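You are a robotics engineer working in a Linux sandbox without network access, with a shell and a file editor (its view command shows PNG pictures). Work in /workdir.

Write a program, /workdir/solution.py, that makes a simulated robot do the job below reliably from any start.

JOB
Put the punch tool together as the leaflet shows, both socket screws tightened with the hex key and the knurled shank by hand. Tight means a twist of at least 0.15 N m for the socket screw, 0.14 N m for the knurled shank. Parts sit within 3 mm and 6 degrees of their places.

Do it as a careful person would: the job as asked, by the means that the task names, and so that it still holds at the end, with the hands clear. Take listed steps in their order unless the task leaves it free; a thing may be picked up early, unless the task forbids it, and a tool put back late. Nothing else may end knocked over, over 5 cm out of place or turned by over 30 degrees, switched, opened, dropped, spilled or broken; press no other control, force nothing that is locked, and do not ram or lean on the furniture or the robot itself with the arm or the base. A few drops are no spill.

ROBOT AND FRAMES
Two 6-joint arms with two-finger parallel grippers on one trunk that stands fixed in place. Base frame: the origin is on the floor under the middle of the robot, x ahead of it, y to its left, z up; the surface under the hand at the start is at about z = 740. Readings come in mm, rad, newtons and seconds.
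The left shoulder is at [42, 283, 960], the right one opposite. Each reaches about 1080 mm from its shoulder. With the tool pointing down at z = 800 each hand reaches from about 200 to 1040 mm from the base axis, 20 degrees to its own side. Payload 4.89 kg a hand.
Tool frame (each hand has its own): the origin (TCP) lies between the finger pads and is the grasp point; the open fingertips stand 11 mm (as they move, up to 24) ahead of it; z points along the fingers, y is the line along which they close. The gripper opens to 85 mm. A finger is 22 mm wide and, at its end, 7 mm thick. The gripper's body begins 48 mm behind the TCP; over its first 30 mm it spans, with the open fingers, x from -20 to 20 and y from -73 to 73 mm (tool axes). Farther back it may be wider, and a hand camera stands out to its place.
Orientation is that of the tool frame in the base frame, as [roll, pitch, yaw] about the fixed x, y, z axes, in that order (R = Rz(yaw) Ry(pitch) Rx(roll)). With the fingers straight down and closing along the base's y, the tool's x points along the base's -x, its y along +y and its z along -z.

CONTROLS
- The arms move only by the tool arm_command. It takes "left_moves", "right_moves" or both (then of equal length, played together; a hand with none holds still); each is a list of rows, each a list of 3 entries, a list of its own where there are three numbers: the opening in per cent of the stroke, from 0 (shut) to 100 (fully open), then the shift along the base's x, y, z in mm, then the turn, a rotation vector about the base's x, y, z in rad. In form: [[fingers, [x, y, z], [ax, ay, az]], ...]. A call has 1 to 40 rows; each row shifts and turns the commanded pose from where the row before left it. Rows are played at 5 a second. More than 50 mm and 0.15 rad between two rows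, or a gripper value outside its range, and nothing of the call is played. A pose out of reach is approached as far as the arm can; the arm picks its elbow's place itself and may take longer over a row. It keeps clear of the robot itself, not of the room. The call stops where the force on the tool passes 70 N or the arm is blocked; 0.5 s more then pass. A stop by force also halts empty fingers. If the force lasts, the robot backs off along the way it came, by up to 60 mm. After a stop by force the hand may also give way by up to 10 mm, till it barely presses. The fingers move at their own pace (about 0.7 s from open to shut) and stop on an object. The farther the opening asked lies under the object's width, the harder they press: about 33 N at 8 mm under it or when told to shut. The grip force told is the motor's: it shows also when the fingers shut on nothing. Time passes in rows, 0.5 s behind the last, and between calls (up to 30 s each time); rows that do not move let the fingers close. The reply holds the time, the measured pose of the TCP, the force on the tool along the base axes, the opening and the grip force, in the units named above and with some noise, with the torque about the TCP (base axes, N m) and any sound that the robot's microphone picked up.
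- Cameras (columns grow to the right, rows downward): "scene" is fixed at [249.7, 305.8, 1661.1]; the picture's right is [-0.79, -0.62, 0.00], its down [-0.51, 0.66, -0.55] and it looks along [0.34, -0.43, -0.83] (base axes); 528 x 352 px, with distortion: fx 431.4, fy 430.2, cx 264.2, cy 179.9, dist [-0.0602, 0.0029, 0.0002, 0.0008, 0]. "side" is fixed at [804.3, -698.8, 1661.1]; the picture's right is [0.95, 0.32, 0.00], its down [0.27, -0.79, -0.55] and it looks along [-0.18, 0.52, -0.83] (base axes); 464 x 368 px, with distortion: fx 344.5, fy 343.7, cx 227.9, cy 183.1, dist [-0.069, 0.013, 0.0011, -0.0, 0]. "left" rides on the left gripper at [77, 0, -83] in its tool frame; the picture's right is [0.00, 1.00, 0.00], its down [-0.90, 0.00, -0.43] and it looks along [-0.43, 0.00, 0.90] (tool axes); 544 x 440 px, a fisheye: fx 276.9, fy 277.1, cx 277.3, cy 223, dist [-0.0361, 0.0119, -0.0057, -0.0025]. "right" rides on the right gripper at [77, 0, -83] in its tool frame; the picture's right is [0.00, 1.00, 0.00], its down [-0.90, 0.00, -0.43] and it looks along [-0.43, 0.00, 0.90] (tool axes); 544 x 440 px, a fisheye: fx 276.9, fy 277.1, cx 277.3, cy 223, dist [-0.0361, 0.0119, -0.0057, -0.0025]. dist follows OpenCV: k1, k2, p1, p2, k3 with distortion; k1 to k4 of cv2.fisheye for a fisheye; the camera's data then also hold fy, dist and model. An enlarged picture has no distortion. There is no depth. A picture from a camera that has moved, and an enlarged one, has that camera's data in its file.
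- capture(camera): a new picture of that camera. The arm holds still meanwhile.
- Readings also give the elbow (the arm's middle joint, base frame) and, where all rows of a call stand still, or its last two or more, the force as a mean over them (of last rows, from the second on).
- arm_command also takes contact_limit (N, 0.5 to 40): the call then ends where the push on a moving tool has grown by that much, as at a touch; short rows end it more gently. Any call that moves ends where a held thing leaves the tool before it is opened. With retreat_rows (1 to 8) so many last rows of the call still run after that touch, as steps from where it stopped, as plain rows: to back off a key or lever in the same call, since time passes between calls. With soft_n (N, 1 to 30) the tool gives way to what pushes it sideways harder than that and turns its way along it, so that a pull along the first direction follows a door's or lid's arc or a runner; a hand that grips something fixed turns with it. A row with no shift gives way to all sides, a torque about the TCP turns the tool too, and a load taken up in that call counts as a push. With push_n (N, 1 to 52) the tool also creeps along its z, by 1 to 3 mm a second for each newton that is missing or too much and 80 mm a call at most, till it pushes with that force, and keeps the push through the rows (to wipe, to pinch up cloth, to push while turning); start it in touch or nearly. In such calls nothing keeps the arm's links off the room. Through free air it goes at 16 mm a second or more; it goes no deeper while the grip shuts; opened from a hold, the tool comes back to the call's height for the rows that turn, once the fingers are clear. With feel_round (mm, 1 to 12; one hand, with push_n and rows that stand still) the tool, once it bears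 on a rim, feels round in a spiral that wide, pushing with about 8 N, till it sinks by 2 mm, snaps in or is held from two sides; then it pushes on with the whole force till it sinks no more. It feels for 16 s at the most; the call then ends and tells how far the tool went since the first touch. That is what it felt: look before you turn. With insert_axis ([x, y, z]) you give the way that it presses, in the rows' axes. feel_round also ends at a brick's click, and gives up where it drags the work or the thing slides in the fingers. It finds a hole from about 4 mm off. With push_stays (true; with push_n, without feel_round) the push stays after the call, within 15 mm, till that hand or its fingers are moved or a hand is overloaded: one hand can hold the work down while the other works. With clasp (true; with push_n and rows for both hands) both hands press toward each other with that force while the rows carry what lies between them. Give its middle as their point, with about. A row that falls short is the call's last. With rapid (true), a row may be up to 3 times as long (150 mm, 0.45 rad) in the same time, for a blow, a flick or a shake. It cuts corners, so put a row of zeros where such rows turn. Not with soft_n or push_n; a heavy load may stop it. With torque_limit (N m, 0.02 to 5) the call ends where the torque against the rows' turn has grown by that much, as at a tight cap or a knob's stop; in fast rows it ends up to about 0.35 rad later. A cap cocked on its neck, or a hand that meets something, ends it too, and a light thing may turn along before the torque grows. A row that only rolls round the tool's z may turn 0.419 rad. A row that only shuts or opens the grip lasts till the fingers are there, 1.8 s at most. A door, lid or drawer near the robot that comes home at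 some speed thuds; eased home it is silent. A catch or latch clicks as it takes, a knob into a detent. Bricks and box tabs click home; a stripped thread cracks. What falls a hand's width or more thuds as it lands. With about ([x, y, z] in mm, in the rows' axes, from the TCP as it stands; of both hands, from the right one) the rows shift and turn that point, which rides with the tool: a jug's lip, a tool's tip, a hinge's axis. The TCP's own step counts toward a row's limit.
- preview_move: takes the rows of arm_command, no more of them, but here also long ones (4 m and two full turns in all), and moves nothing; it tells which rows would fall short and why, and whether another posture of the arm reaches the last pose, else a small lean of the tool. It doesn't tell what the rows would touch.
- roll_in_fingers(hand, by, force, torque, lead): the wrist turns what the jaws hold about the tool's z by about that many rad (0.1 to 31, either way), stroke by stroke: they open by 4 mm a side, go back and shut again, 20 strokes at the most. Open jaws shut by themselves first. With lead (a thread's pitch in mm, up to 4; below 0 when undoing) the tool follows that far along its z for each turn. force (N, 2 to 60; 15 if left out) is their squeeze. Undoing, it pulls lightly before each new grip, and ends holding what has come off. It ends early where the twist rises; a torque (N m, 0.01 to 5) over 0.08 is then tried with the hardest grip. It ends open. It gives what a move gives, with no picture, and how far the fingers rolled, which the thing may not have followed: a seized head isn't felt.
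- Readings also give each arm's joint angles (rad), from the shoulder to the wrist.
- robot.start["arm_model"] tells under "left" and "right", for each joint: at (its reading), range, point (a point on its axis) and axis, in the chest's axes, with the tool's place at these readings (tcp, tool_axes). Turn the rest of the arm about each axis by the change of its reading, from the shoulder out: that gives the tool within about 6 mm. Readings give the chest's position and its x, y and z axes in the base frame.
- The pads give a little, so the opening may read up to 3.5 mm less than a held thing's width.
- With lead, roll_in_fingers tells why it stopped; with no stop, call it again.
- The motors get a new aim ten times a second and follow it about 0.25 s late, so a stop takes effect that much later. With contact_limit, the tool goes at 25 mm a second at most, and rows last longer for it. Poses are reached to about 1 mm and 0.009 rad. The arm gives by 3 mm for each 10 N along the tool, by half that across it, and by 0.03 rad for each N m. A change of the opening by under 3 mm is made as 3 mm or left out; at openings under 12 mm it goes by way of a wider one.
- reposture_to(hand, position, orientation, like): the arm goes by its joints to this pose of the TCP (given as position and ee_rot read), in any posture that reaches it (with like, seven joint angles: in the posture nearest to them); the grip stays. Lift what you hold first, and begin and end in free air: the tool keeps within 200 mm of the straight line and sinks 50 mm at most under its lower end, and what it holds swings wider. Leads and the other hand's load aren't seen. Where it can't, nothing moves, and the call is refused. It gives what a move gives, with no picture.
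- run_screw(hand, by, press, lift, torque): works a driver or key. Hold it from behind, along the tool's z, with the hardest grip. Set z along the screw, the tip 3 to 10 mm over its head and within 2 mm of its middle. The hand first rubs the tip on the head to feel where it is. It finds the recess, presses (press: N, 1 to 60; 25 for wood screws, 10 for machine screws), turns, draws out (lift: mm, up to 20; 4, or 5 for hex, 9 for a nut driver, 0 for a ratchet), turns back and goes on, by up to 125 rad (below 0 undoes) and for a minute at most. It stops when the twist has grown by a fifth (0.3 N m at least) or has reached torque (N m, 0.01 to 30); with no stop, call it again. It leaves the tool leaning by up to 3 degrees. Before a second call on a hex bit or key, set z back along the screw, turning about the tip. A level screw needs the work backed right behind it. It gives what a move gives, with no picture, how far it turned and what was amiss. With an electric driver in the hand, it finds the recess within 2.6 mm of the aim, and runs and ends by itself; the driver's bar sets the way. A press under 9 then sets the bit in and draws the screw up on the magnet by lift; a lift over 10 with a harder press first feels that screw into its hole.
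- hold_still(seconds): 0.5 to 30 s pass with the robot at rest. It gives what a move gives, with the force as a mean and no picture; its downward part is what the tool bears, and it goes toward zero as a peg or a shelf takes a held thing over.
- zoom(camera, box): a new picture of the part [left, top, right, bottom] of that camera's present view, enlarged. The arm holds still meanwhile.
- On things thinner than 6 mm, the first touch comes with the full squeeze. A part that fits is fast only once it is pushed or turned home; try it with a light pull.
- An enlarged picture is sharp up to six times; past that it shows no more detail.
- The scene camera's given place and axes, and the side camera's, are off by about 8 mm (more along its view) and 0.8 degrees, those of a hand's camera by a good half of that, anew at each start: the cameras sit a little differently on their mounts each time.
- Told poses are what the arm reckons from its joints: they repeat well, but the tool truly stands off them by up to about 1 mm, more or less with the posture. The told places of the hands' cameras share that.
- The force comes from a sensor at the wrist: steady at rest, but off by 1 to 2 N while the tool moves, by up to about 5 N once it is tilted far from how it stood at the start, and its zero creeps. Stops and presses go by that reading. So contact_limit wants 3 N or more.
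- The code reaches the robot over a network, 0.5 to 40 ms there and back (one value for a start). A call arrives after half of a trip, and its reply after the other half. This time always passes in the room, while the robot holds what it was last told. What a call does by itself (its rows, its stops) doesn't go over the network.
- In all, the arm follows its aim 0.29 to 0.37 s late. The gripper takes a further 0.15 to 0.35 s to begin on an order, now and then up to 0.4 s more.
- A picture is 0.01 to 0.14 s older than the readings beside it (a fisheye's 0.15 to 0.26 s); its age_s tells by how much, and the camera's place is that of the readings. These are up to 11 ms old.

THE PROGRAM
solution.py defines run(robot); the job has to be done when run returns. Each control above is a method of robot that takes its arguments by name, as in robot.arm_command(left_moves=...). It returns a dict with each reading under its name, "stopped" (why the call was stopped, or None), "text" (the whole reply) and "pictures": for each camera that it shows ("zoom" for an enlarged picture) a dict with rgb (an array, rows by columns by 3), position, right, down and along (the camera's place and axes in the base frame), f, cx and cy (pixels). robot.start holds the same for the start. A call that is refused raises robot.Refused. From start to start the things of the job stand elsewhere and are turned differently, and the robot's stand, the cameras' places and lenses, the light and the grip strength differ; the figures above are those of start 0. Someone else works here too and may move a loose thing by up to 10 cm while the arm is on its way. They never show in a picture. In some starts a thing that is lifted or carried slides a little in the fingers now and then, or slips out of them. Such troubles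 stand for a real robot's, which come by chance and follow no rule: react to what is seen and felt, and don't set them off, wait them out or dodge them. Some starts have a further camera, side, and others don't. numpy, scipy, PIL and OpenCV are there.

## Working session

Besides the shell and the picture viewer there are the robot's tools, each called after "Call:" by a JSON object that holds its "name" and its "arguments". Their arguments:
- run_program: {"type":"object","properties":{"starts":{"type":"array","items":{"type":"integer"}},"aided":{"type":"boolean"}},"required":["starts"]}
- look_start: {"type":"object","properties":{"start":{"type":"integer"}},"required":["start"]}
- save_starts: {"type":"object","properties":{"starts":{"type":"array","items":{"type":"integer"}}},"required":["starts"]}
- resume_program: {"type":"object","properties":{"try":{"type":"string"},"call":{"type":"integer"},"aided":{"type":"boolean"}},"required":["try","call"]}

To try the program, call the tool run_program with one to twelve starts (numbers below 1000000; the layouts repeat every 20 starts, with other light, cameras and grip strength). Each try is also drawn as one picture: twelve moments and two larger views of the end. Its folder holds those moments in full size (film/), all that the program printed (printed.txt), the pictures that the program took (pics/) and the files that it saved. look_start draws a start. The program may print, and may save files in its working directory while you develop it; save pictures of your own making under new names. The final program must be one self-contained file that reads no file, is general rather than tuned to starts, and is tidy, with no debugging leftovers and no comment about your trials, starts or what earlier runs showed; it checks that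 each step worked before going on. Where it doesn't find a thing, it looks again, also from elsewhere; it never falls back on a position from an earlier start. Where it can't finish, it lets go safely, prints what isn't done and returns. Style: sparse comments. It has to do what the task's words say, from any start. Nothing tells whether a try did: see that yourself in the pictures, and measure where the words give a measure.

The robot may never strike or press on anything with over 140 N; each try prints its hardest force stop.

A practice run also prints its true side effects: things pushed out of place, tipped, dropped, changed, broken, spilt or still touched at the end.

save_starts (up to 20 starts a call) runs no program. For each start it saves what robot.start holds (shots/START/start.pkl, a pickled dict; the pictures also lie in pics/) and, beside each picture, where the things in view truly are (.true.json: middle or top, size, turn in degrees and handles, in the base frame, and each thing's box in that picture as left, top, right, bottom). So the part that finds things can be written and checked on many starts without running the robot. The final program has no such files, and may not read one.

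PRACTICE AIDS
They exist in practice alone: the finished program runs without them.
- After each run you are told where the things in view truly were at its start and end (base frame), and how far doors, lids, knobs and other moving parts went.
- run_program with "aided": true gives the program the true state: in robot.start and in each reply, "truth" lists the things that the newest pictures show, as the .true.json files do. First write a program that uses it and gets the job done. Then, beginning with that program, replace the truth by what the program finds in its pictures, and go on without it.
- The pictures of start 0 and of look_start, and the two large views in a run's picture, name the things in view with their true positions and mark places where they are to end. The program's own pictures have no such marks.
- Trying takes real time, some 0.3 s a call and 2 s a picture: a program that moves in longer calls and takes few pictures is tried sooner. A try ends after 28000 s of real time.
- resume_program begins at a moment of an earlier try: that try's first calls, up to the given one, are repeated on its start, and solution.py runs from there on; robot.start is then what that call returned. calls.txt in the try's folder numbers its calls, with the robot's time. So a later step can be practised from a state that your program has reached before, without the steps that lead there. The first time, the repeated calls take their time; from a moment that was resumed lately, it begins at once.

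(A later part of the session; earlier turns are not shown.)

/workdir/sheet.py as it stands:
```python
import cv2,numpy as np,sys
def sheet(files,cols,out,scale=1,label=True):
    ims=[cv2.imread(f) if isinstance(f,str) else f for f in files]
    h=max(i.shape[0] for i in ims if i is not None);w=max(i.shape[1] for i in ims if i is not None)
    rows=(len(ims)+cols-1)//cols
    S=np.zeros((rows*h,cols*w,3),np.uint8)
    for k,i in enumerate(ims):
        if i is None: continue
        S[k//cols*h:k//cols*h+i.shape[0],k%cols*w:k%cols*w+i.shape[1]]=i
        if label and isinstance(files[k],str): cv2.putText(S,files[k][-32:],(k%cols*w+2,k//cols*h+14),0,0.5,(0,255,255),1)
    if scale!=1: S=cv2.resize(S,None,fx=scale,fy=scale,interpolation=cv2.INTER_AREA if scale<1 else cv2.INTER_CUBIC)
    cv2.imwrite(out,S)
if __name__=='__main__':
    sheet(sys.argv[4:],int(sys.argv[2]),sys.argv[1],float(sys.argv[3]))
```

View /tmp/a.png

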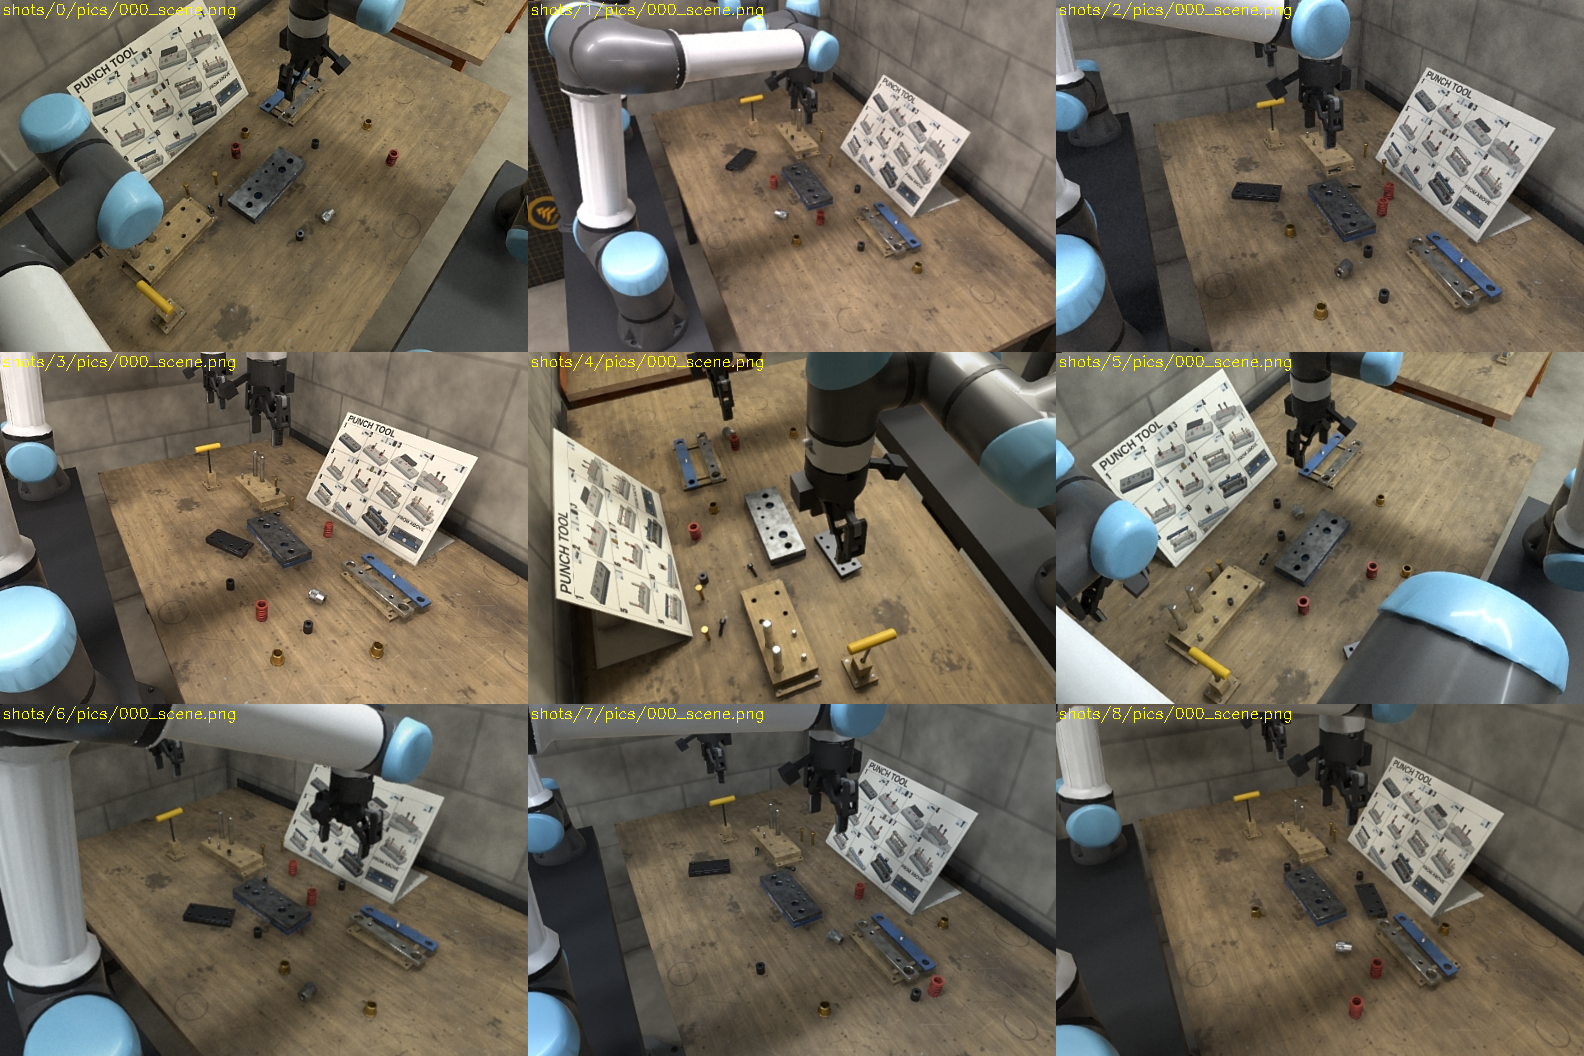

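View /tmp/b.png

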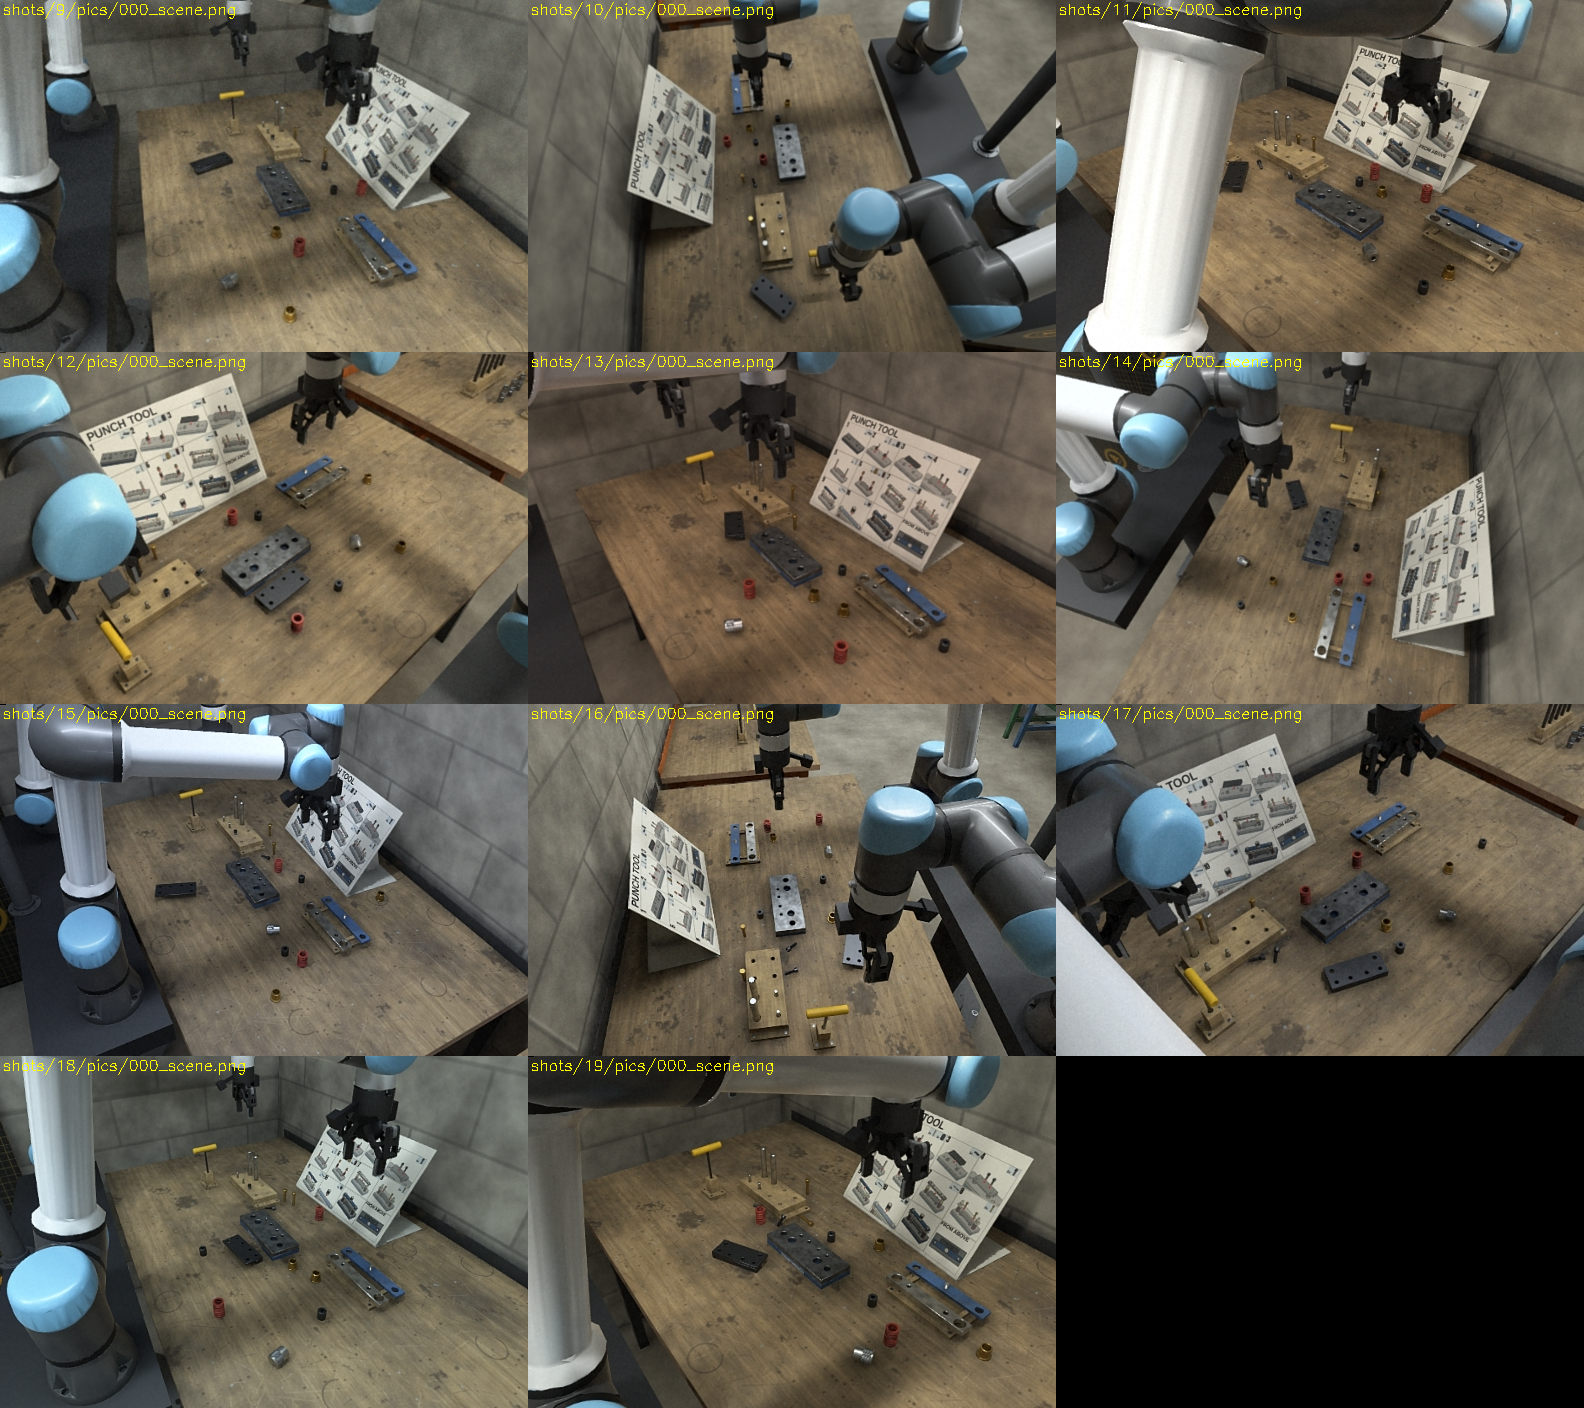

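```bash
cd /workdir; python3 - <<'E'
import json,glob
from collections import defaultdict
D=defaultdict(list)
for s in range(20):
    seen={}
    for f in glob.glob(f'shots/{s}/pics/*.true.json'):
        for t in json.load(open(f))['things']:
            t.pop('box',None); seen[(t['name'],tuple(t['centre']))]=t
    for k in sorted(seen): D[k[0]].append((s,seen[k]))
for n in D:
    print(n, set(tuple(t['size']) for s,t in D[n]), set(k for s,t in D[n] for k in t))
    print('   ',' '.join('%d:(%d,%d,%d|%d,%d)'%(s,*t['centre'],t['yaw'],t['tilt']) for s,t in D[n]))
E
cat > solution.py <<'E'
import numpy as np, cv2, pickle
from scipy.spatial.transform import Rotation as Rot
def run(robot):
    st={'r':robot.start}
    def go(h,p,R,op=100):
        r=st['r']; p0=np.array(r[h+'_position']); R0=Rot.from_euler('xyz',r[h+'_ee_rot'])
        d=np.array(p)-p0; w=(R*R0.inv()).as_rotvec()
        n=int(max(np.linalg.norm(d)/45,np.linalg.norm(w)/0.14))+1
        st['r']=robot.arm_command(**{h+'_moves':[[op,list(d/n),list(w/n)]]*n})
        print(st['r']['text'], st['r'].keys(), list(st['r']['pictures']))
    D=Rot.from_euler('xyz',[np.pi,0,np.pi])
    print(robot.start.get('truth'))
    go('right',[740,-200,1000],Rot.from_rotvec([0,-0.5,0])*D)
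    r=robot.capture(camera='right')
    print(r['text'], {k:(v if k!='rgb' else v.shape) for k,v in r['pictures']['right'].items()})
    for b in ([130,60,420,300],[130,60,280,180],[270,60,420,180],[130,170,280,290],[270,170,420,290]):
        r=robot.zoom(camera='right',box=b)
        print(r['text'], {k:(v if k!='rgb' else v.shape) for k,v in r['pictures']['zoom'].items()})
    for b in ([300,55,480,215],[320,55,410,135],[390,70,480,150],[300,110,390,190],[370,135,460,215]):
        r=robot.zoom(camera='scene',box=b)
E
```

```text
die button {(20.0, 20.0, 24.0)} {'name', 'size', 'centre', 'foot_top_z', 'yaw', 'tilt'}
    0:(461,-83,752|170,0) 0:(586,-328,752|-8,0) 1:(629,-358,752|168,0) 1:(750,-133,752|-142,0) 2:(561,-433,752|85,0) 2:(595,-312,752|54,0) 3:(419,-206,752|-101,0) 3:(507,-399,752|-174,0) 4:(381,23,752|-28,0) 4:(750,88,752|140,0) 5:(643,-133,752|94,0) 5:(715,-215,752|-168,0) 6:(512,-206,752|-35,0) 6:(813,-223,752|-166,0) 7:(435,-244,752|62,0) 7:(693,-461,752|157,0) 8:(545,145,752|158,0) 8:(715,14,752|136,0) 9:(745,-153,752|127,0) 9:(774,-34,752|-95,0) 10:(576,-246,752|29,0) 10:(663,-155,752|-58,0) 11:(538,-335,752|-173,0) 11:(733,-12,752|-119,0) 12:(444,-219,752|-157,0) 12:(732,-228,752|6,0) 13:(741,-130,752|163,0) 13:(759,-424,752|66,0) 14:(447,-399,752|145,0) 14:(719,-120,752|-134,0) 15:(506,-449,752|-117,0) 15:(705,-210,752|-64,0) 16:(482,-132,752|-4,0) 16:(688,-23,752|121,0) 17:(394,-100,752|-71,0) 17:(466,-521,752|0,0) 18:(361,-139,752|-16,0) 18:(517,-477,752|116,0) 19:(622,-254,752|130,0) 19:(697,-34,752|141,0)
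die spring {(26.0, 26.0, 41.0)} {'name', 'size', 'centre', 'foot_top_z', 'yaw', 'tilt'}
    0:(400,-408,760|86,0) 0:(733,-176,760|-19,0) 1:(513,-3,760|127,0) 1:(575,-215,760|-53,0) 2:(702,-197,760|-47,0) 2:(754,-145,760|-45,0) 3:(441,-321,760|-25,0) 3:(751,-138,760|77,0) 4:(564,-313,760|-130,0) 4:(739,-39,760|-138,0) 5:(401,-159,760|173,0) 5:(483,3,760|115,0) 6:(703,-208,760|-13,0) 6:(767,-78,760|50,0) 7:(739,-469,760|52,0) 7:(786,-128,760|32,0) 8:(472,-350,760|94,0) 8:(561,-291,760|-92,0) 9:(563,-335,760|144,0) 9:(818,-178,760|134,0) 10:(644,-76,760|80,0) 10:(759,-166,760|-47,0) 11:(789,-19,760|147,0) 11:(799,-174,760|21,0) 12:(433,-77,760|-87,0) 12:(764,-170,760|-128,0) 13:(516,-70,760|138,0) 13:(573,-323,760|-113,0) 14:(691,-248,760|83,0) 14:(774,-227,760|165,0) 15:(528,-500,760|-78,0) 15:(667,-125,760|177,0) 16:(443,-424,760|-174,0) 16:(635,-414,760|54,0) 17:(641,-46,760|133,0) 17:(644,-222,760|147,0) 18:(320,-360,760|134,0) 18:(746,-143,760|-163,0) 19:(579,-347,760|117,0) 19:(602,139,760|-8,0)
dowel pin {(8.0, 8.0, 38.0)} {'name', 'size', 'centre', 'foot_top_z', 'yaw', 'tilt'}
    0:(665,140,773|-90,0) 0:(665,190,773|-90,0) 1:(665,240,773|-90,0) 1:(665,290,773|-90,0) 2:(665,140,773|-90,0) 2:(665,190,773|-90,0) 3:(665,190,773|-90,0) 3:(665,240,773|-90,0) 4:(615,290,773|-90,0) 4:(615,340,773|-90,0) 5:(615,140,773|-90,0) 5:(615,190,773|-90,0) 6:(665,140,773|-90,0) 6:(665,190,773|-90,0) 7:(665,240,773|-90,0) 7:(665,290,773|-90,0) 8:(615,290,773|-90,0) 8:(615,340,773|-90,0) 9:(665,190,773|-90,0) 9:(665,240,773|-90,0) 10:(615,190,773|-90,0) 10:(615,240,773|-90,0) 11:(665,240,773|-90,0) 11:(665,290,773|-90,0) 12:(665,140,773|-90,0) 12:(665,190,773|-90,0) 13:(715,290,773|-90,0) 13:(715,340,773|-90,0) 14:(665,190,773|-90,0) 14:(665,240,773|-90,0) 15:(615,140,773|-90,0) 15:(615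,190,773|-90,0) 16:(665,240,773|-90,0) 16:(665,290,773|-90,0) 17:(615,190,773|-90,0) 17:(615,240,773|-90,0) 18:(615,140,773|-90,0) 18:(615,190,773|-90,0) 19:(665,240,773|-90,0) 19:(665,290,773|-90,0)
guide bush {(28.0, 28.0, 24.0)} {'name', 'size', 'centre', 'foot_top_z', 'yaw', 'tilt'}
    0:(512,-476,752|11,0) 0:(758,-243,752|-33,0) 1:(476,-264,752|63,0) 1:(727,-484,752|-55,0) 2:(435,-414,752|-83,0) 2:(465,-178,752|18,0) 3:(416,-432,752|86,0) 3:(595,-510,752|140,0) 4:(390,-304,752|-163,0) 4:(680,-105,752|150,0) 5:(334,-208,752|-161,0) 5:(492,-374,752|-87,0) 6:(481,-327,752|-137,0) 6:(527,-520,752|-38,0) 7:(507,-398,752|-2,0) 7:(908,-326,752|8,0) 8:(397,3,752|-176,0) 8:(783,-262,752|51,0) 9:(483,-482,752|16,0) 9:(534,-264,752|-158,0) 10:(532,-311,752|107,0) 10:(680,-217,752|56,0) 11:(609,-350,752|154,0) 11:(740,-82,752|-175,0) 12:(422,-423,752|-179,0) 12:(640,-559,752|14,0) 13:(633,-160,752|-151,0) 13:(659,-233,752|171,0) 14:(507,-302,752|180,0) 14:(596,-391,752|-123,0) 15:(416,-561,752|103,0) 15:(877,-390,752|-42,0) 16:(482,17,752|-63,0) 16:(619,-357,752|95,0) 17:(457,-126,752|-47,0) 17:(472,-380,752|-136,0) 18:(550,-302,752|-114,0) 18:(577,-369,752|-121,0) 19:(696,-476,752|161,0) 19:(770,-128,752|-83,0)
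guide pillar {(16.0, 16.0, 110.0)} {'name', 'size', 'centre', 'foot_top_z', 'yaw', 'tilt'}
    0:(715,140,809|-90,0) 0:(715,190,809|-90,0) 1:(715,240,809|-90,0) 1:(715,290,809|-90,0) 2:(715,140,809|-90,0) 2:(715,190,809|-90,0) 3:(715,190,809|-90,0) 3:(715,240,809|-90,0) 4:(665,290,809|-90,0) 4:(665,340,809|-90,0) 5:(665,140,809|-90,0) 5:(665,190,809|-90,0) 6:(715,140,809|-90,0) 6:(715,190,809|-90,0) 7:(715,240,809|-90,0) 7:(715,290,809|-90,0) 8:(665,290,809|-90,0) 8:(665,340,809|-90,0) 9:(715,190,809|-90,0) 9:(715,240,809|-90,0) 10:(665,190,809|-90,0) 10:(665,240,809|-90,0) 11:(715,240,809|-90,0) 11:(715,290,809|-90,0) 12:(715,140,809|-90,0) 12:(715,190,809|-90,0) 13:(765,290,809|-90,0) 13:(765,340,809|-90,0) 14:(715,190,809|-90,0) 14:(715,240,809|-90,0) 15:(665,140,809|-90,0) 15:(665,190,809|-90,0) 16:(715,240,809|-90,0) 16:(715,290,809|-90,0) 17:(665,190,809|-90,0) 17:(665,240,809|-90,0) 18:(665,140,809|-90,0) 18:(665,190,809|-90,0) 19:(715,240,809|-90,0) 19:(715,290,809|-90,0)
head plate {(200.0, 30.0, 19.0)} {'name', 'size', 'centre', 'foot_top_z', 'yaw', 'tilt'}
    0:(762,-430,769|-90,0) 1:(762,-330,769|-90,0) 2:(753,-431,769|-87,0) 3:(762,-380,769|-90,0) 4:(712,-280,769|-90,0) 5:(712,-430,769|-90,0) 6:(762,-430,769|-90,0) 7:(762,-330,769|-90,0) 8:(699,-280,769|-92,0) 9:(752,-382,769|-86,0) 10:(712,-380,769|-90,0) 11:(762,-330,769|-90,0) 12:(762,-430,769|-90,0) 13:(808,-280,769|-94,0) 14:(762,-380,769|-90,0) 15:(712,-430,769|-90,0) 16:(752,-333,769|-91,0) 17:(712,-380,769|-90,0) 18:(701,-427,769|-89,0) 19:(762,-330,769|-90,0)
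punch bar {(200.0, 30.0, 12.0)} {'name', 'size', 'centre', 'foot_top_z', 'yaw', 'tilt'}
    0:(701,-429,766|-87,0) 1:(707,-332,766|-89,0) 2:(698,-430,766|-90,0) 3:(702,-381,766|-87,0) 4:(648,-280,766|-90,0) 5:(648,-430,766|-90,0) 6:(707,-432,766|-94,0) 7:(708,-333,766|-89,0) 8:(648,-280,766|-90,0) 9:(698,-380,766|-90,0) 10:(648,-380,766|-90,0) 11:(716,-330,766|-90,0) 12:(698,-430,766|-90,0) 13:(748,-280,766|-90,0) 14:(698,-380,766|-90,0) 15:(648,-430,766|-90,0) 16:(698,-330,766|-90,0) 17:(657,-379,766|-86,0) 18:(648,-430,766|-90,0) 19:(698,-330,766|-90,0)
round punch {(14.0, 14.0, 50.0)} {'name', 'size', 'centre', 'foot_top_z', 'yaw', 'tilt'}
    0:(714,-75,765|80,0) 0:(750,-9,765|-62,0) 1:(733,23,765|10,0) 1:(779,180,765|102,0) 2:(798,-46,765|146,0) 2:(798,58,765|42,0) 3:(732,24,765|-170,0) 3:(750,158,765|-117,0) 4:(764,130,765|42,0) 4:(774,225,765|125,0) 5:(702,26,765|-105,0) 5:(706,56,765|-80,0) 6:(761,45,765|-115,0) 6:(830,29,765|-41,0) 7:(788,208,765|161,0) 7:(809,170,765|67,0) 8:(748,220,765|-74,0) 8:(760,266,765|138,0) 9:(756,161,765|114,0) 9:(795,8,765|143,0) 10:(702,136,765|92,0) 10:(716,-11,765|131,0) 11:(754,240,765|107,0) 11:(775,197,765|171,0) 12:(781,93,765|-65,0) 12:(792,45,765|63,0) 13:(753,91,765|57,0) 13:(841,229,765|59,0) 14:(750,104,765|31,0) 14:(751,224,765|137,0) 15:(698,-41,765|-143,0) 15:(741,68,765|-91,0) 16:(736,40,765|-71,0) 16:(742,175,765|69,0) 17:(695,68,765|-137,0) 17:(734,184,765|2,0) 18:(704,-1,765|129,0) 18:(718,-35,765|-118,0) 19:(697,66,746|16,86) 19:(784,174,765|-47,0)
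socket screw {(13.0, 13.0, 35.0)} {'name', 'size', 'centre', 'foot_top_z', 'yaw', 'tilt'}
    0:(672,-8,752|-69,56) 1:(665,190,771|-90,0) 2:(670,7,757|-125,83) 3:(717,91,772|-138,7) 4:(744,211,745|-2,83) 5:(615,90,771|-90,0) 6:(665,90,771|-90,0) 7:(623,212,745|177,83) 8:(705,267,745|115,83) 9:(665,140,771|-90,0) 10:(615,140,771|-90,0) 11:(611,247,745|178,83) 12:(665,90,771|-90,0) 13:(715,240,771|-90,0) 14:(608,189,745|56,83) 15:(615,90,771|-90,0) 16:(621,170,745|12,83) 17:(584,141,745|-4,83) 18:(615,90,771|-90,0) 19:(632,198,745|165,83)
stripper plate {(124.0, 54.0, 19.0)} {'name', 'size', 'centre', 'foot_top_z', 'yaw', 'tilt'}
    0:(845,180,749|64,0) 1:(462,169,749|39,0) 2:(441,2,749|149,0) 3:(485,-54,749|118,0) 4:(449,129,749|-83,0) 5:(303,5,749|-127,0) 6:(468,-74,749|125,0) 7:(458,190,749|162,0) 8:(681,-90,749|-107,0) 9:(446,93,749|-164,0) 10:(665,360,749|133,0) 11:(523,243,749|-136,0) 12:(521,-119,749|-89,0) 13:(616,193,749|-116,0) 14:(466,46,749|121,0) 15:(332,-80,749|-21,0) 16:(442,119,749|71,0) 17:(417,12,749|67,0) 18:(458,-185,749|-83,0) 19:(480,41,749|115,0)
```

Call:
{"name": "run_program", "arguments": {"starts": [3], "aided": true}}

```text
start 3: the program ran to its end; ended at 2 s after 12 calls; force stops 0; side effects: none; picture: runs/002_start3/film.png
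truly, at the start (base frame, mm): stripper plate middle [485.0, -54.0, 749.0], turned 118.0 degrees; punch bar middle [702.0, -381.0, 766.0], turned -87.0 degrees; head plate middle [762.0, -380.0, 769.0], turned -90.0 degrees; guide pillar middle [715.0, 240.0, 809.0], turned -90.0 degrees; dowel pin middle [665.0, 240.0, 773.0], turned -90.0 degrees; die button middle [507.0, -399.0, 752.0], turned -174.0 degrees; die spring middle [441.0, -321.0, 760.0], turned -25.0 degrees; guide bush middle [416.0, -432.0, 752.0], turned 86.0 degrees; round punch middle [750.0, 158.0, 765.0], turned -117.0 degrees; guide pillar middle [715.0, 190.0, 809.0], turned -90.0 degrees; dowel pin middle [665.0, 190.0, 773.0], turned -90.0 degrees; die button middle [419.0, -206.0, 752.0], turned -101.0 degrees; die spring middle [751.0, -138.0, 760.0], turned 77.0 degrees; guide bush middle [595.0, -510.0, 752.0], turned 140.0 degrees; round punch middle [732.0, 24.0, 765.0], turned -170.0 degrees; socket screw middle [717.0, 91.0, 772.0], turned -138.0 degrees
truly, at the end (base frame, mm): stripper plate middle [485.0, -54.0, 749.0], turned 118.0 degrees; punch bar middle [702.0, -381.0, 766.0], turned -87.0 degrees; head plate middle [762.0, -380.0, 769.0], turned -90.0 degrees; guide pillar middle [715.0, 240.0, 809.0], turned -90.0 degrees; dowel pin middle [665.0, 240.0, 773.0], turned -90.0 degrees; die button middle [507.0, -399.0, 752.0], turned -174.0 degrees; die spring middle [441.0, -321.0, 760.0], turned -25.0 degrees; guide bush middle [416.0, -432.0, 752.0], turned 86.0 degrees; round punch middle [750.0, 158.0, 765.0], turned -117.0 degrees; guide pillar middle [715.0, 190.0, 809.0], turned -90.0 degrees; dowel pin middle [665.0, 190.0, 773.0], turned -90.0 degrees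; die button middle [419.0, -206.0, 752.0], turned -101.0 degrees; die spring middle [751.0, -138.0, 760.0], turned 77.0 degrees; guide bush middle [595.0, -510.0, 752.0], turned 140.0 degrees; round punch middle [732.0, 24.0, 765.0], turned -170.0 degrees; socket screw middle [717.0, 91.0, 772.0], turned -138.0 degrees
89.9, 1354.1]
right joints allow a turn about the tool's z of: [2.793, -3.142]
chest position: [-0.0, 0.3, 960.1]
chest axes: [[1.0, 0.0, 0.0001], [0.0, 1.0, -0.0001], [-0.0001, 0.0001, 1.0]] dict_keys(['stopped', 'text', 'time_s', 'left_position', 'left_ee_rot', 'left_contact_force', 'left_ft_torque', 'left_opening', 'left_grip_force', 'left_joint angles', 'left_elbow', 'right_position', 'right_ee_rot', 'right_contact_force', 'right_ft_torque', 'right_opening', 'right_grip_force', 'right_joint angles', 'right_elbow', "right joints allow a turn about the tool's z of", 'chest position', 'chest axes', 'truth', 'pictures']) []
taken {'position': array([ 632.7, -199.6, 1036.7]), 'right': array([-6.0e-04,  1.0e+00,  2.1e-03]), 'down': array([ 0.5875, -0.0014,  0.8092]), 'along': array([ 0.8092,  0.0017, -0.5875]), 'f': 276.9, 'cx': 277.3, 'cy': 223.0, 'fy': 277.1, 'dist': array([-0.0361,  0.0119, -0.0057, -0.0025]), 'model': 'fisheye', 'age_s': 0.246, 'rgb': (440, 544, 3)}
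1.42 times; it has an f, cx and cy of its own {'position': array([ 632.8, -199.7, 1036.4]), 'right': array([-5.0e-04,  1.0e+00,  2.1e-03]), 'down': array([ 0.587 , -0.0015,  0.8095]), 'along': array([ 0.8095,  0.0016, -0.587 ]), 'f': 394.2, 'cx': 277.4, 'cy': 361.9, 'age_s': 0.229, 'rgb': (544, 544, 3)}
2.75 times; it has an f, cx and cy of its own {'position': array([ 632.8, -199.7, 1036.4]), 'right': array([-5.0e-04,  1.0e+00,  2.1e-03]), 'down': array([ 0.5867, -0.0015,  0.8098]), 'along': array([ 0.8098,  0.0016, -0.5867]), 'f': 760.3, 'cx': 535.3, 'cy': 627.4, 'age_s': 0.236, 'rgb': (544, 544, 3)}
2.78 times; it has an f, cx and cy of its own {'position': array([ 632.7, -199.7, 1036.4]), 'right': array([-6.0e-04,  1.0e+00,  2.1e-03]), 'down': array([ 0.5862, -0.0014,  0.8101]), 'along': array([ 0.8101,  0.0017, -0.5862]), 'f': 770.3, 'cx': 23.1, 'cy': 629.2, 'age_s': 0.252, 'rgb': (544, 544, 3)}
3.16 times; it has an f, cx and cy of its own {'position': array([ 632.5, -199.6, 1036.5]), 'right': array([-7.e-04,  1.e+00,  2.e-03]), 'down': array([ 0.5859, -0.0013,  0.8103]), 'along': array([ 0.8103,  0.0017, -0.5859]), 'f': 876.1, 'cx': 535.3, 'cy': 245.4, 'age_s': 0.235, 'rgb': (544, 544, 3)}
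3.20 times; it has an f, cx and cy of its own {'position': array([ 632.4, -199.5, 1036.2]), 'right': array([-0.0011,  1.    ,  0.0025]), 'down': array([ 0.5855, -0.0014,  0.8107]), 'along': array([ 0.8107,  0.0024, -0.5855]), 'f': 885.9, 'cx': 23.5, 'cy': 245.5, 'age_s': 0.252, 'rgb': (544, 544, 3)}
```

```bash
cd /workdir; ls -R runs/002_start3; cat runs/002_start3/calls.txt; cut -c1-400 runs/002_start3/printed.txt | head -30; python3 sheet.py /tmp/a.png 3 1 $(ls runs/002_start3/pics/*.png | tail -11 | head -9)
```

```text
runs/002_start3:
calls.txt
film
film.png
pics
printed.txt
solution.py

runs/002_start3/film:
00_0s.png
01_0s.png
02_0s.png
03_0s.png
04_0s.png
05_0s.png
06_2s.png
07_2s.png
08_2s.png
09_2s.png
10_2s.png
11_2s.png

runs/002_start3/pics:
000_left.json
000_left.png
000_right.json
000_right.png
000_scene.json
000_scene.png
000_side.json
000_side.png
002_right.json
002_right.png
003_zoom.json
003_zoom.png
004_zoom.json
004_zoom.png
005_zoom.json
005_zoom.png
006_zoom.json
006_zoom.png
007_zoom.json
007_zoom.png
008_zoom.json
008_zoom.png
009_zoom.json
009_zoom.png
010_zoom.json
010_zoom.png
011_zoom.json
011_zoom.png
012_zoom.json
012_zoom.png
1 1.7 s arm_command
2 1.7 s capture
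3 1.8 s zoom
4 1.8 s zoom
5 1.8 s zoom
6 1.9 s zoom
7 1.9 s zoom
8 2.0 s zoom
9 2.0 s zoom
10 2.1 s zoom
11 2.1 s zoom
12 2.1 s zoom
[{'name': 'stripper plate', 'centre': [485.0, -54.0, 749.0], 'size': [124.0, 54.0, 19.0], 'yaw': 118.0, 'tilt': 0, 'foot_top_z': [740.0, 759.0]}, {'name': 'punch bar', 'centre': [702.0, -381.0, 766.0], 'size': [200.0, 30.0, 12.0], 'yaw': -87.0, 'tilt': 0, 'foot_top_z': [760.0, 772.0]}, {'name': 'head plate', 'centre': [762.0, -380.0, 769.0], 'size': [200.0, 30.0, 19.0], 'yaw': -90.0, 'tilt': 0, 'f
time_s: 1.7
left_position: [613.3, 312.1, 1017.3]
left_ee_rot: [3.141, -0.002, -3.141]
left_contact_force: [0.0, -1.3, 0.4]
left_ft_torque: [0.2, 0.0, 0.01]
left_opening: 85.2
left_grip_force: 0.0
left_joint angles: [-0.047, 0.176, 0.0, 1.703, 1.878, 1.571, -0.047]
left_elbow: [135.1, 417.1, 1378.1]
right_position: [739.7, -199.7, 1000.5]
right_ee_rot: [3.138, 0.497, 3.141]
right_contact_force: [-1.1, 0.5, -0.3]
right_ft_torque: [-0.07, -0.18, 0.02]
right_opening: 85.2
right_grip_force: 0.1
right_joint angles: [0.148, 0.382, 0.0, 1.691, 2.567, 1.637, 0.131]
right_elbow: [215.9, -389.9, 1354.1]
right joints allow a turn about the tool's z of: [2.793, -3.142]
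chest position: [-0.0, 0.3, 960.1]
chest axes: [[1.0, 0.0, 0.0001], [0.0, 1.0, -0.0001], [-0.0001, 0.0001, 1.0]] dict_keys(['stopped', 'text', 'time_s', 'left_position', 'left_ee_rot', 'left_contact_force', 'left_ft_torque', 'left_opening', 'left_grip_force', 'left_joint angles', 'left_elbow', 'right_position', 'right_ee_rot', 'right_contact_force', 'right_ft_torque', 'right_opening', 'right_grip_force', 'right_joint angles', 'righ
taken {'position': array([ 632.7, -199.6, 1036.7]), 'right': array([-6.0e-04,  1.0e+00,  2.1e-03]), 'down': array([ 0.5875, -0.0014,  0.8092]), 'along': array([ 0.8092,  0.0017, -0.5875]), 'f': 276.9, 'cx': 277.3, 'cy': 223.0, 'fy': 277.1, 'dist': array([-0.0361,  0.0119, -0.0057, -0.0025]), 'model': 'fisheye', 'age_s': 0.246, 'rgb': (440, 544, 3)}
1.42 times; it has an f, cx and cy of its own {'position': array([ 632.8, -199.7, 1036.4]), 'right': array([-5.0e-04,  1.0e+00,  2.1e-03]), 'down': array([ 0.587 , -0.0015,  0.8095]), 'along': array([ 0.8095,  0.0016, -0.587 ]), 'f': 394.2, 'cx': 277.4, 'cy': 361.9, 'age_s': 0.229, 'rgb': (544, 544, 3)}
2.75 times; it has an f, cx and cy of its own {'position': array([ 632.8, -199.7, 1036.4]), 'right': array([-5.0e-04,  1.0e+00,  2.1e-03]), 'down': array([ 0.5867, -0.0015,  0.8098]), 'along': array([ 0.8098,  0.0016, -0.5867]), 'f': 760.3, 'cx': 535.3, 'cy': 627.4, 'age_s': 0.236, 'rgb': (544, 544, 3)}
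2.78 times; it has an f, cx and cy of its own {'position': array([ 632.7, -199.7, 1036.4]), 'right': array([-6.0e-04,  1.0e+00,  2.1e-03]), 'down': array([ 0.5862, -0.0014,  0.8101]), 'along': array([ 0.8101,  0.0017, -0.5862]), 'f': 770.3, 'cx': 23.1, 'cy': 629.2, 'age_s': 0.252, 'rgb': (544, 544, 3)}
3.16 times; it has an f, cx and cy of its own {'position': array([ 632.5, -199.6, 1036.5]), 'right': array([-7.e-04,  1.e+00,  2.e-03]), 'down': array([ 0.5859, -0.0013,  0.8103]), 'along': array([ 0.8103,  0.0017, -0.5859]), 'f': 876.1, 'cx': 535.3, 'cy': 245.4, 'age_s': 0.235, 'rgb': (544, 544, 3)}
3.20 times; it has an f, cx and cy of its own {'position': array([ 632.4, -199.5, 1036.2]), 'right': array([-0.0011,  1.    ,  0.0025]), 'down': array([ 0.5855, -0.0014,  0.8107]), 'along': array([ 0.8107,  0.0024, -0.5855]), 'f': 885.9, 'cx': 23.5, 'cy': 245.5, 'age_s': 0.252, 'rgb': (544, 544, 3)}
```

View /tmp/a.png

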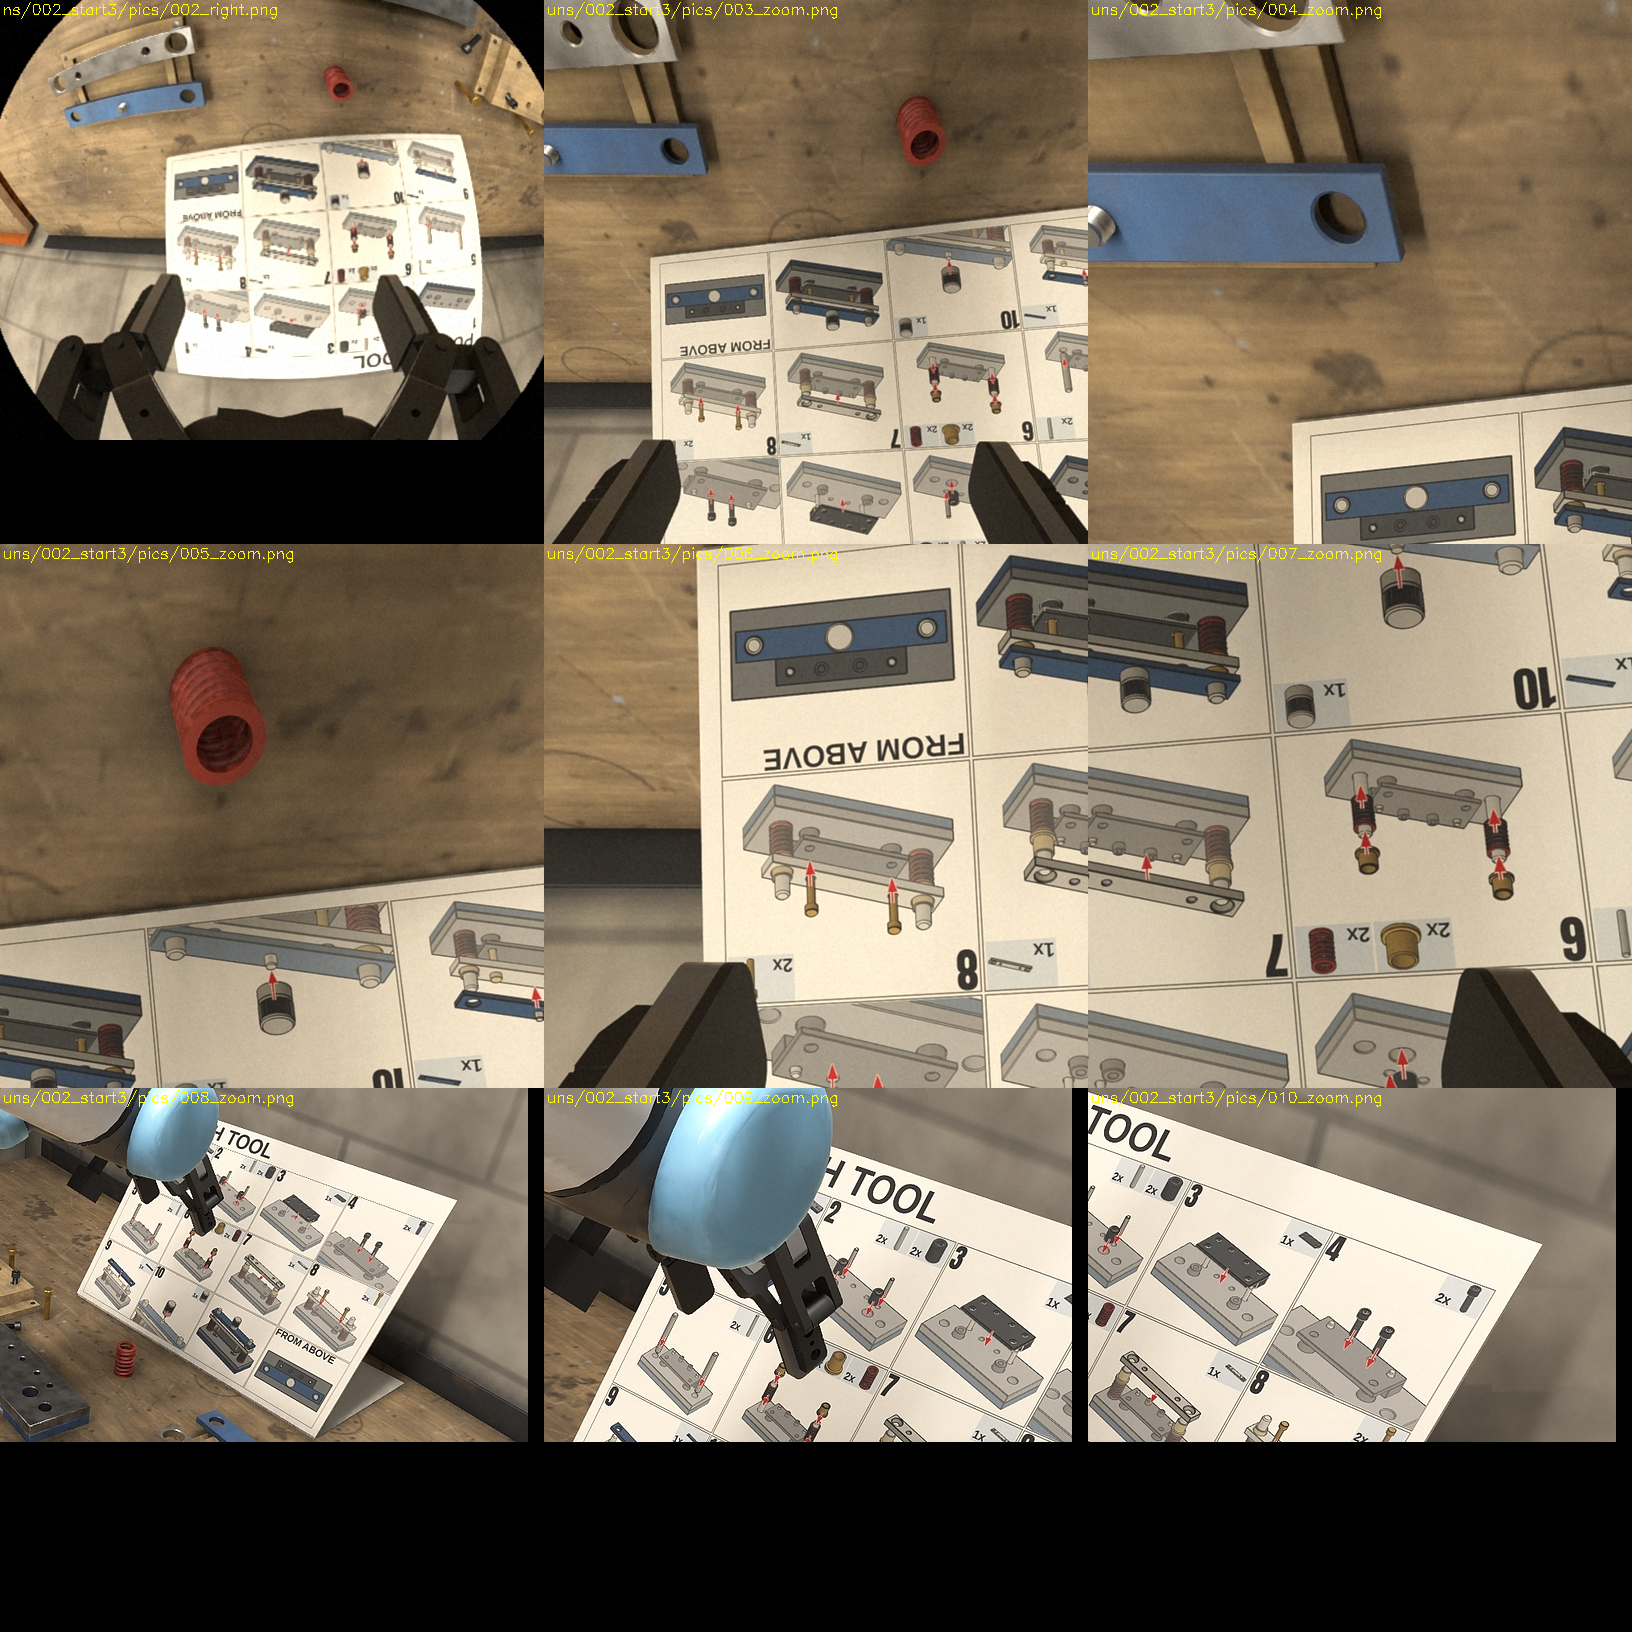

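```bash
cd /workdir; cat > explib.py <<'E'
import numpy as np, cv2, pickle
from scipy.spatial.transform import Rotation as Rot
DOWN=Rot.from_euler('xyz',[np.pi,0,np.pi])
def project(c,P):
    P=np.atleast_2d(np.array(P,float))-c['position']
    X=P@np.array(c['right']);Y=P@np.array(c['down']);Z=P@np.array(c['along'])
    fy=c.get('fy',c['f'])
    if c.get('model')=='fisheye':
        r=np.hypot(X,Y)+1e-9;t=np.arctan2(r,Z);k=c['dist']
        td=t*(1+k[0]*t**2+k[1]*t**4+k[2]*t**6+k[3]*t**8)
        return np.c_[c['cx']+c['f']*td*X/r,c['cy']+fy*td*Y/r]
    x=X/Z;y=Y/Z
    if 'dist' in c:
        k=c['dist'];r2=x*x+y*y;g=1+k[0]*r2+k[1]*r2**2+k[4]*r2**3
        x,y=x*g+2*k[2]*x*y+k[3]*(r2+2*x*x),y*g+k[2]*(r2+2*y*y)+2*k[3]*x*y
    return np.c_[c['cx']+c['f']*x,c['cy']+fy*y]
class X:
    def __init__(s,robot):
        s.robot=robot;s.r=robot.start;s.cam=dict(robot.start['pictures'])
    def go(s,h,p,R=DOWN,op=100,**k):
        r=s.r; p0=np.array(r[h+'_position']); R0=Rot.from_euler('xyz',r[h+'_ee_rot'])
        d=np.array(p)-p0; w=(R*R0.inv()).as_rotvec()
        n=int(max(np.linalg.norm(d)/45,np.linalg.norm(w)/0.14))+1
        s.r=s.robot.arm_command(**{h+'_moves':[[op,list(d/n),list(w/n)]]*n},**k)
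        if s.r['stopped']: print('STOP',s.r['stopped'])
    def cap(s,c):
        s.cam[c]=s.robot.capture(camera=c)['pictures'][c]; return s.cam[c]
    def zoom(s,c,P,rad):
        cam=s.cam[c]
        u=project(cam,P)[0]; d=np.linalg.norm(np.array(P)-cam['position']); h=cam['f']*rad/d
        H,W=cam['rgb'].shape[:2]
        b=[max(0,u[0]-h),max(0,u[1]-h),min(W,u[0]+h),min(H,u[1]+h)]
        r=s.robot.zoom(camera=c,box=[int(round(v)) for v in b])
        return r['pictures']['zoom']
E
cat explib.py > solution.py; cat >> solution.py <<'E'
def run(robot):
    x=X(robot)
    x.go('right',[700,-150,1080],Rot.from_rotvec([0,-0.8,0])*DOWN)
    robot.hold_still(seconds=1)
    x.cap('right')
    for j in range(3):
      for i in range(4):
        robot.zoom(camera='right',box=[135+i*65,40+j*70,215+i*65,120+j*70])
E
```

```text
(no output)
```

Call:
{"name": "run_program", "arguments": {"starts": [3]}}

```text
start 3: the program ran to its end; ended at 4 s after 15 calls; force stops 0; side effects: none; picture: runs/003_start3/film.png
truly, at the start (base frame, mm): stripper plate middle [485.0, -54.0, 749.0], turned 118.0 degrees; punch bar middle [702.0, -381.0, 766.0], turned -87.0 degrees; head plate middle [762.0, -380.0, 769.0], turned -90.0 degrees; guide pillar middle [715.0, 240.0, 809.0], turned -90.0 degrees; dowel pin middle [665.0, 240.0, 773.0], turned -90.0 degrees; die button middle [507.0, -399.0, 752.0], turned -174.0 degrees; die spring middle [441.0, -321.0, 760.0], turned -25.0 degrees; guide bush middle [416.0, -432.0, 752.0], turned 86.0 degrees; round punch middle [750.0, 158.0, 765.0], turned -117.0 degrees; guide pillar middle [715.0, 190.0, 809.0], turned -90.0 degrees; dowel pin middle [665.0, 190.0, 773.0], turned -90.0 degrees; die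 button middle [419.0, -206.0, 752.0], turned -101.0 degrees; die spring middle [751.0, -138.0, 760.0], turned 77.0 degrees; guide bush middle [595.0, -510.0, 752.0], turned 140.0 degrees; round punch middle [732.0, 24.0, 765.0], turned -170.0 degrees; socket screw middle [717.0, 91.0, 772.0], turned -138.0 degrees
truly, at the end (base frame, mm): stripper plate middle [485.0, -54.0, 749.0], turned 118.0 degrees; punch bar middle [702.0, -381.0, 766.0], turned -87.0 degrees; head plate middle [762.0, -380.0, 769.0], turned -90.0 degrees; guide pillar middle [715.0, 240.0, 809.0], turned -90.0 degrees; dowel pin middle [665.0, 240.0, 773.0], turned -90.0 degrees; die button middle [507.0, -399.0, 752.0], turned -174.0 degrees; die spring middle [441.0, -321.0, 760.0], turned -25.0 degrees; guide bush middle [416.0, -432.0, 752.0], turned 86.0 degrees; round punch middle [750.0, 158.0, 765.0], turned -117.0 degrees; guide pillar middle [715.0, 190.0, 809.0], turned -90.0 degrees; dowel pin middle [665.0, 190.0, 773.0], turned -90.0 degrees; die button middle [419.0, -206.0, 752.0], turned -101.0 degrees; die spring middle [751.0, -138.0, 760.0], turned 77.0 degrees; guide bush middle [595.0, -510.0, 752.0], turned 140.0 degrees; round punch middle [732.0, 24.0, 765.0], turned -170.0 degrees; socket screw middle [717.0, 91.0, 772.0], turned -138.0 degrees
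```

View /workdir/runs/003_start3/pics/003_right.png

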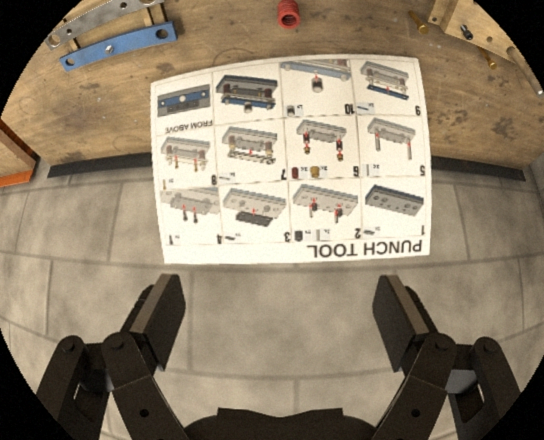

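```bash
cd /workdir; python3 - <<'E'
import cv2,json,numpy as np,glob
F=1400;W,H=1800,1350;cx,cy=800,1000
S=np.zeros((H,W,3),np.uint8)
for f in sorted(glob.glob('runs/003_start3/pics/*zoom.png')):
    c=json.load(open(f[:-3]+'json'));im=cv2.imread(f);s=F/c['f']
    M=np.array([[s,0,cx-s*c['cx']],[0,s,cy-s*c['cy']]])
    w=cv2.warpAffine(im,M,(W,H));m=cv2.warpAffine(np.full(im.shape[:2],255,np.uint8),M,(W,H))==255
    S[m]=w[m]
cv2.imwrite('/workdir/leaflet.png',S[::-1,::-1])
E
```

```text
(no output)
```

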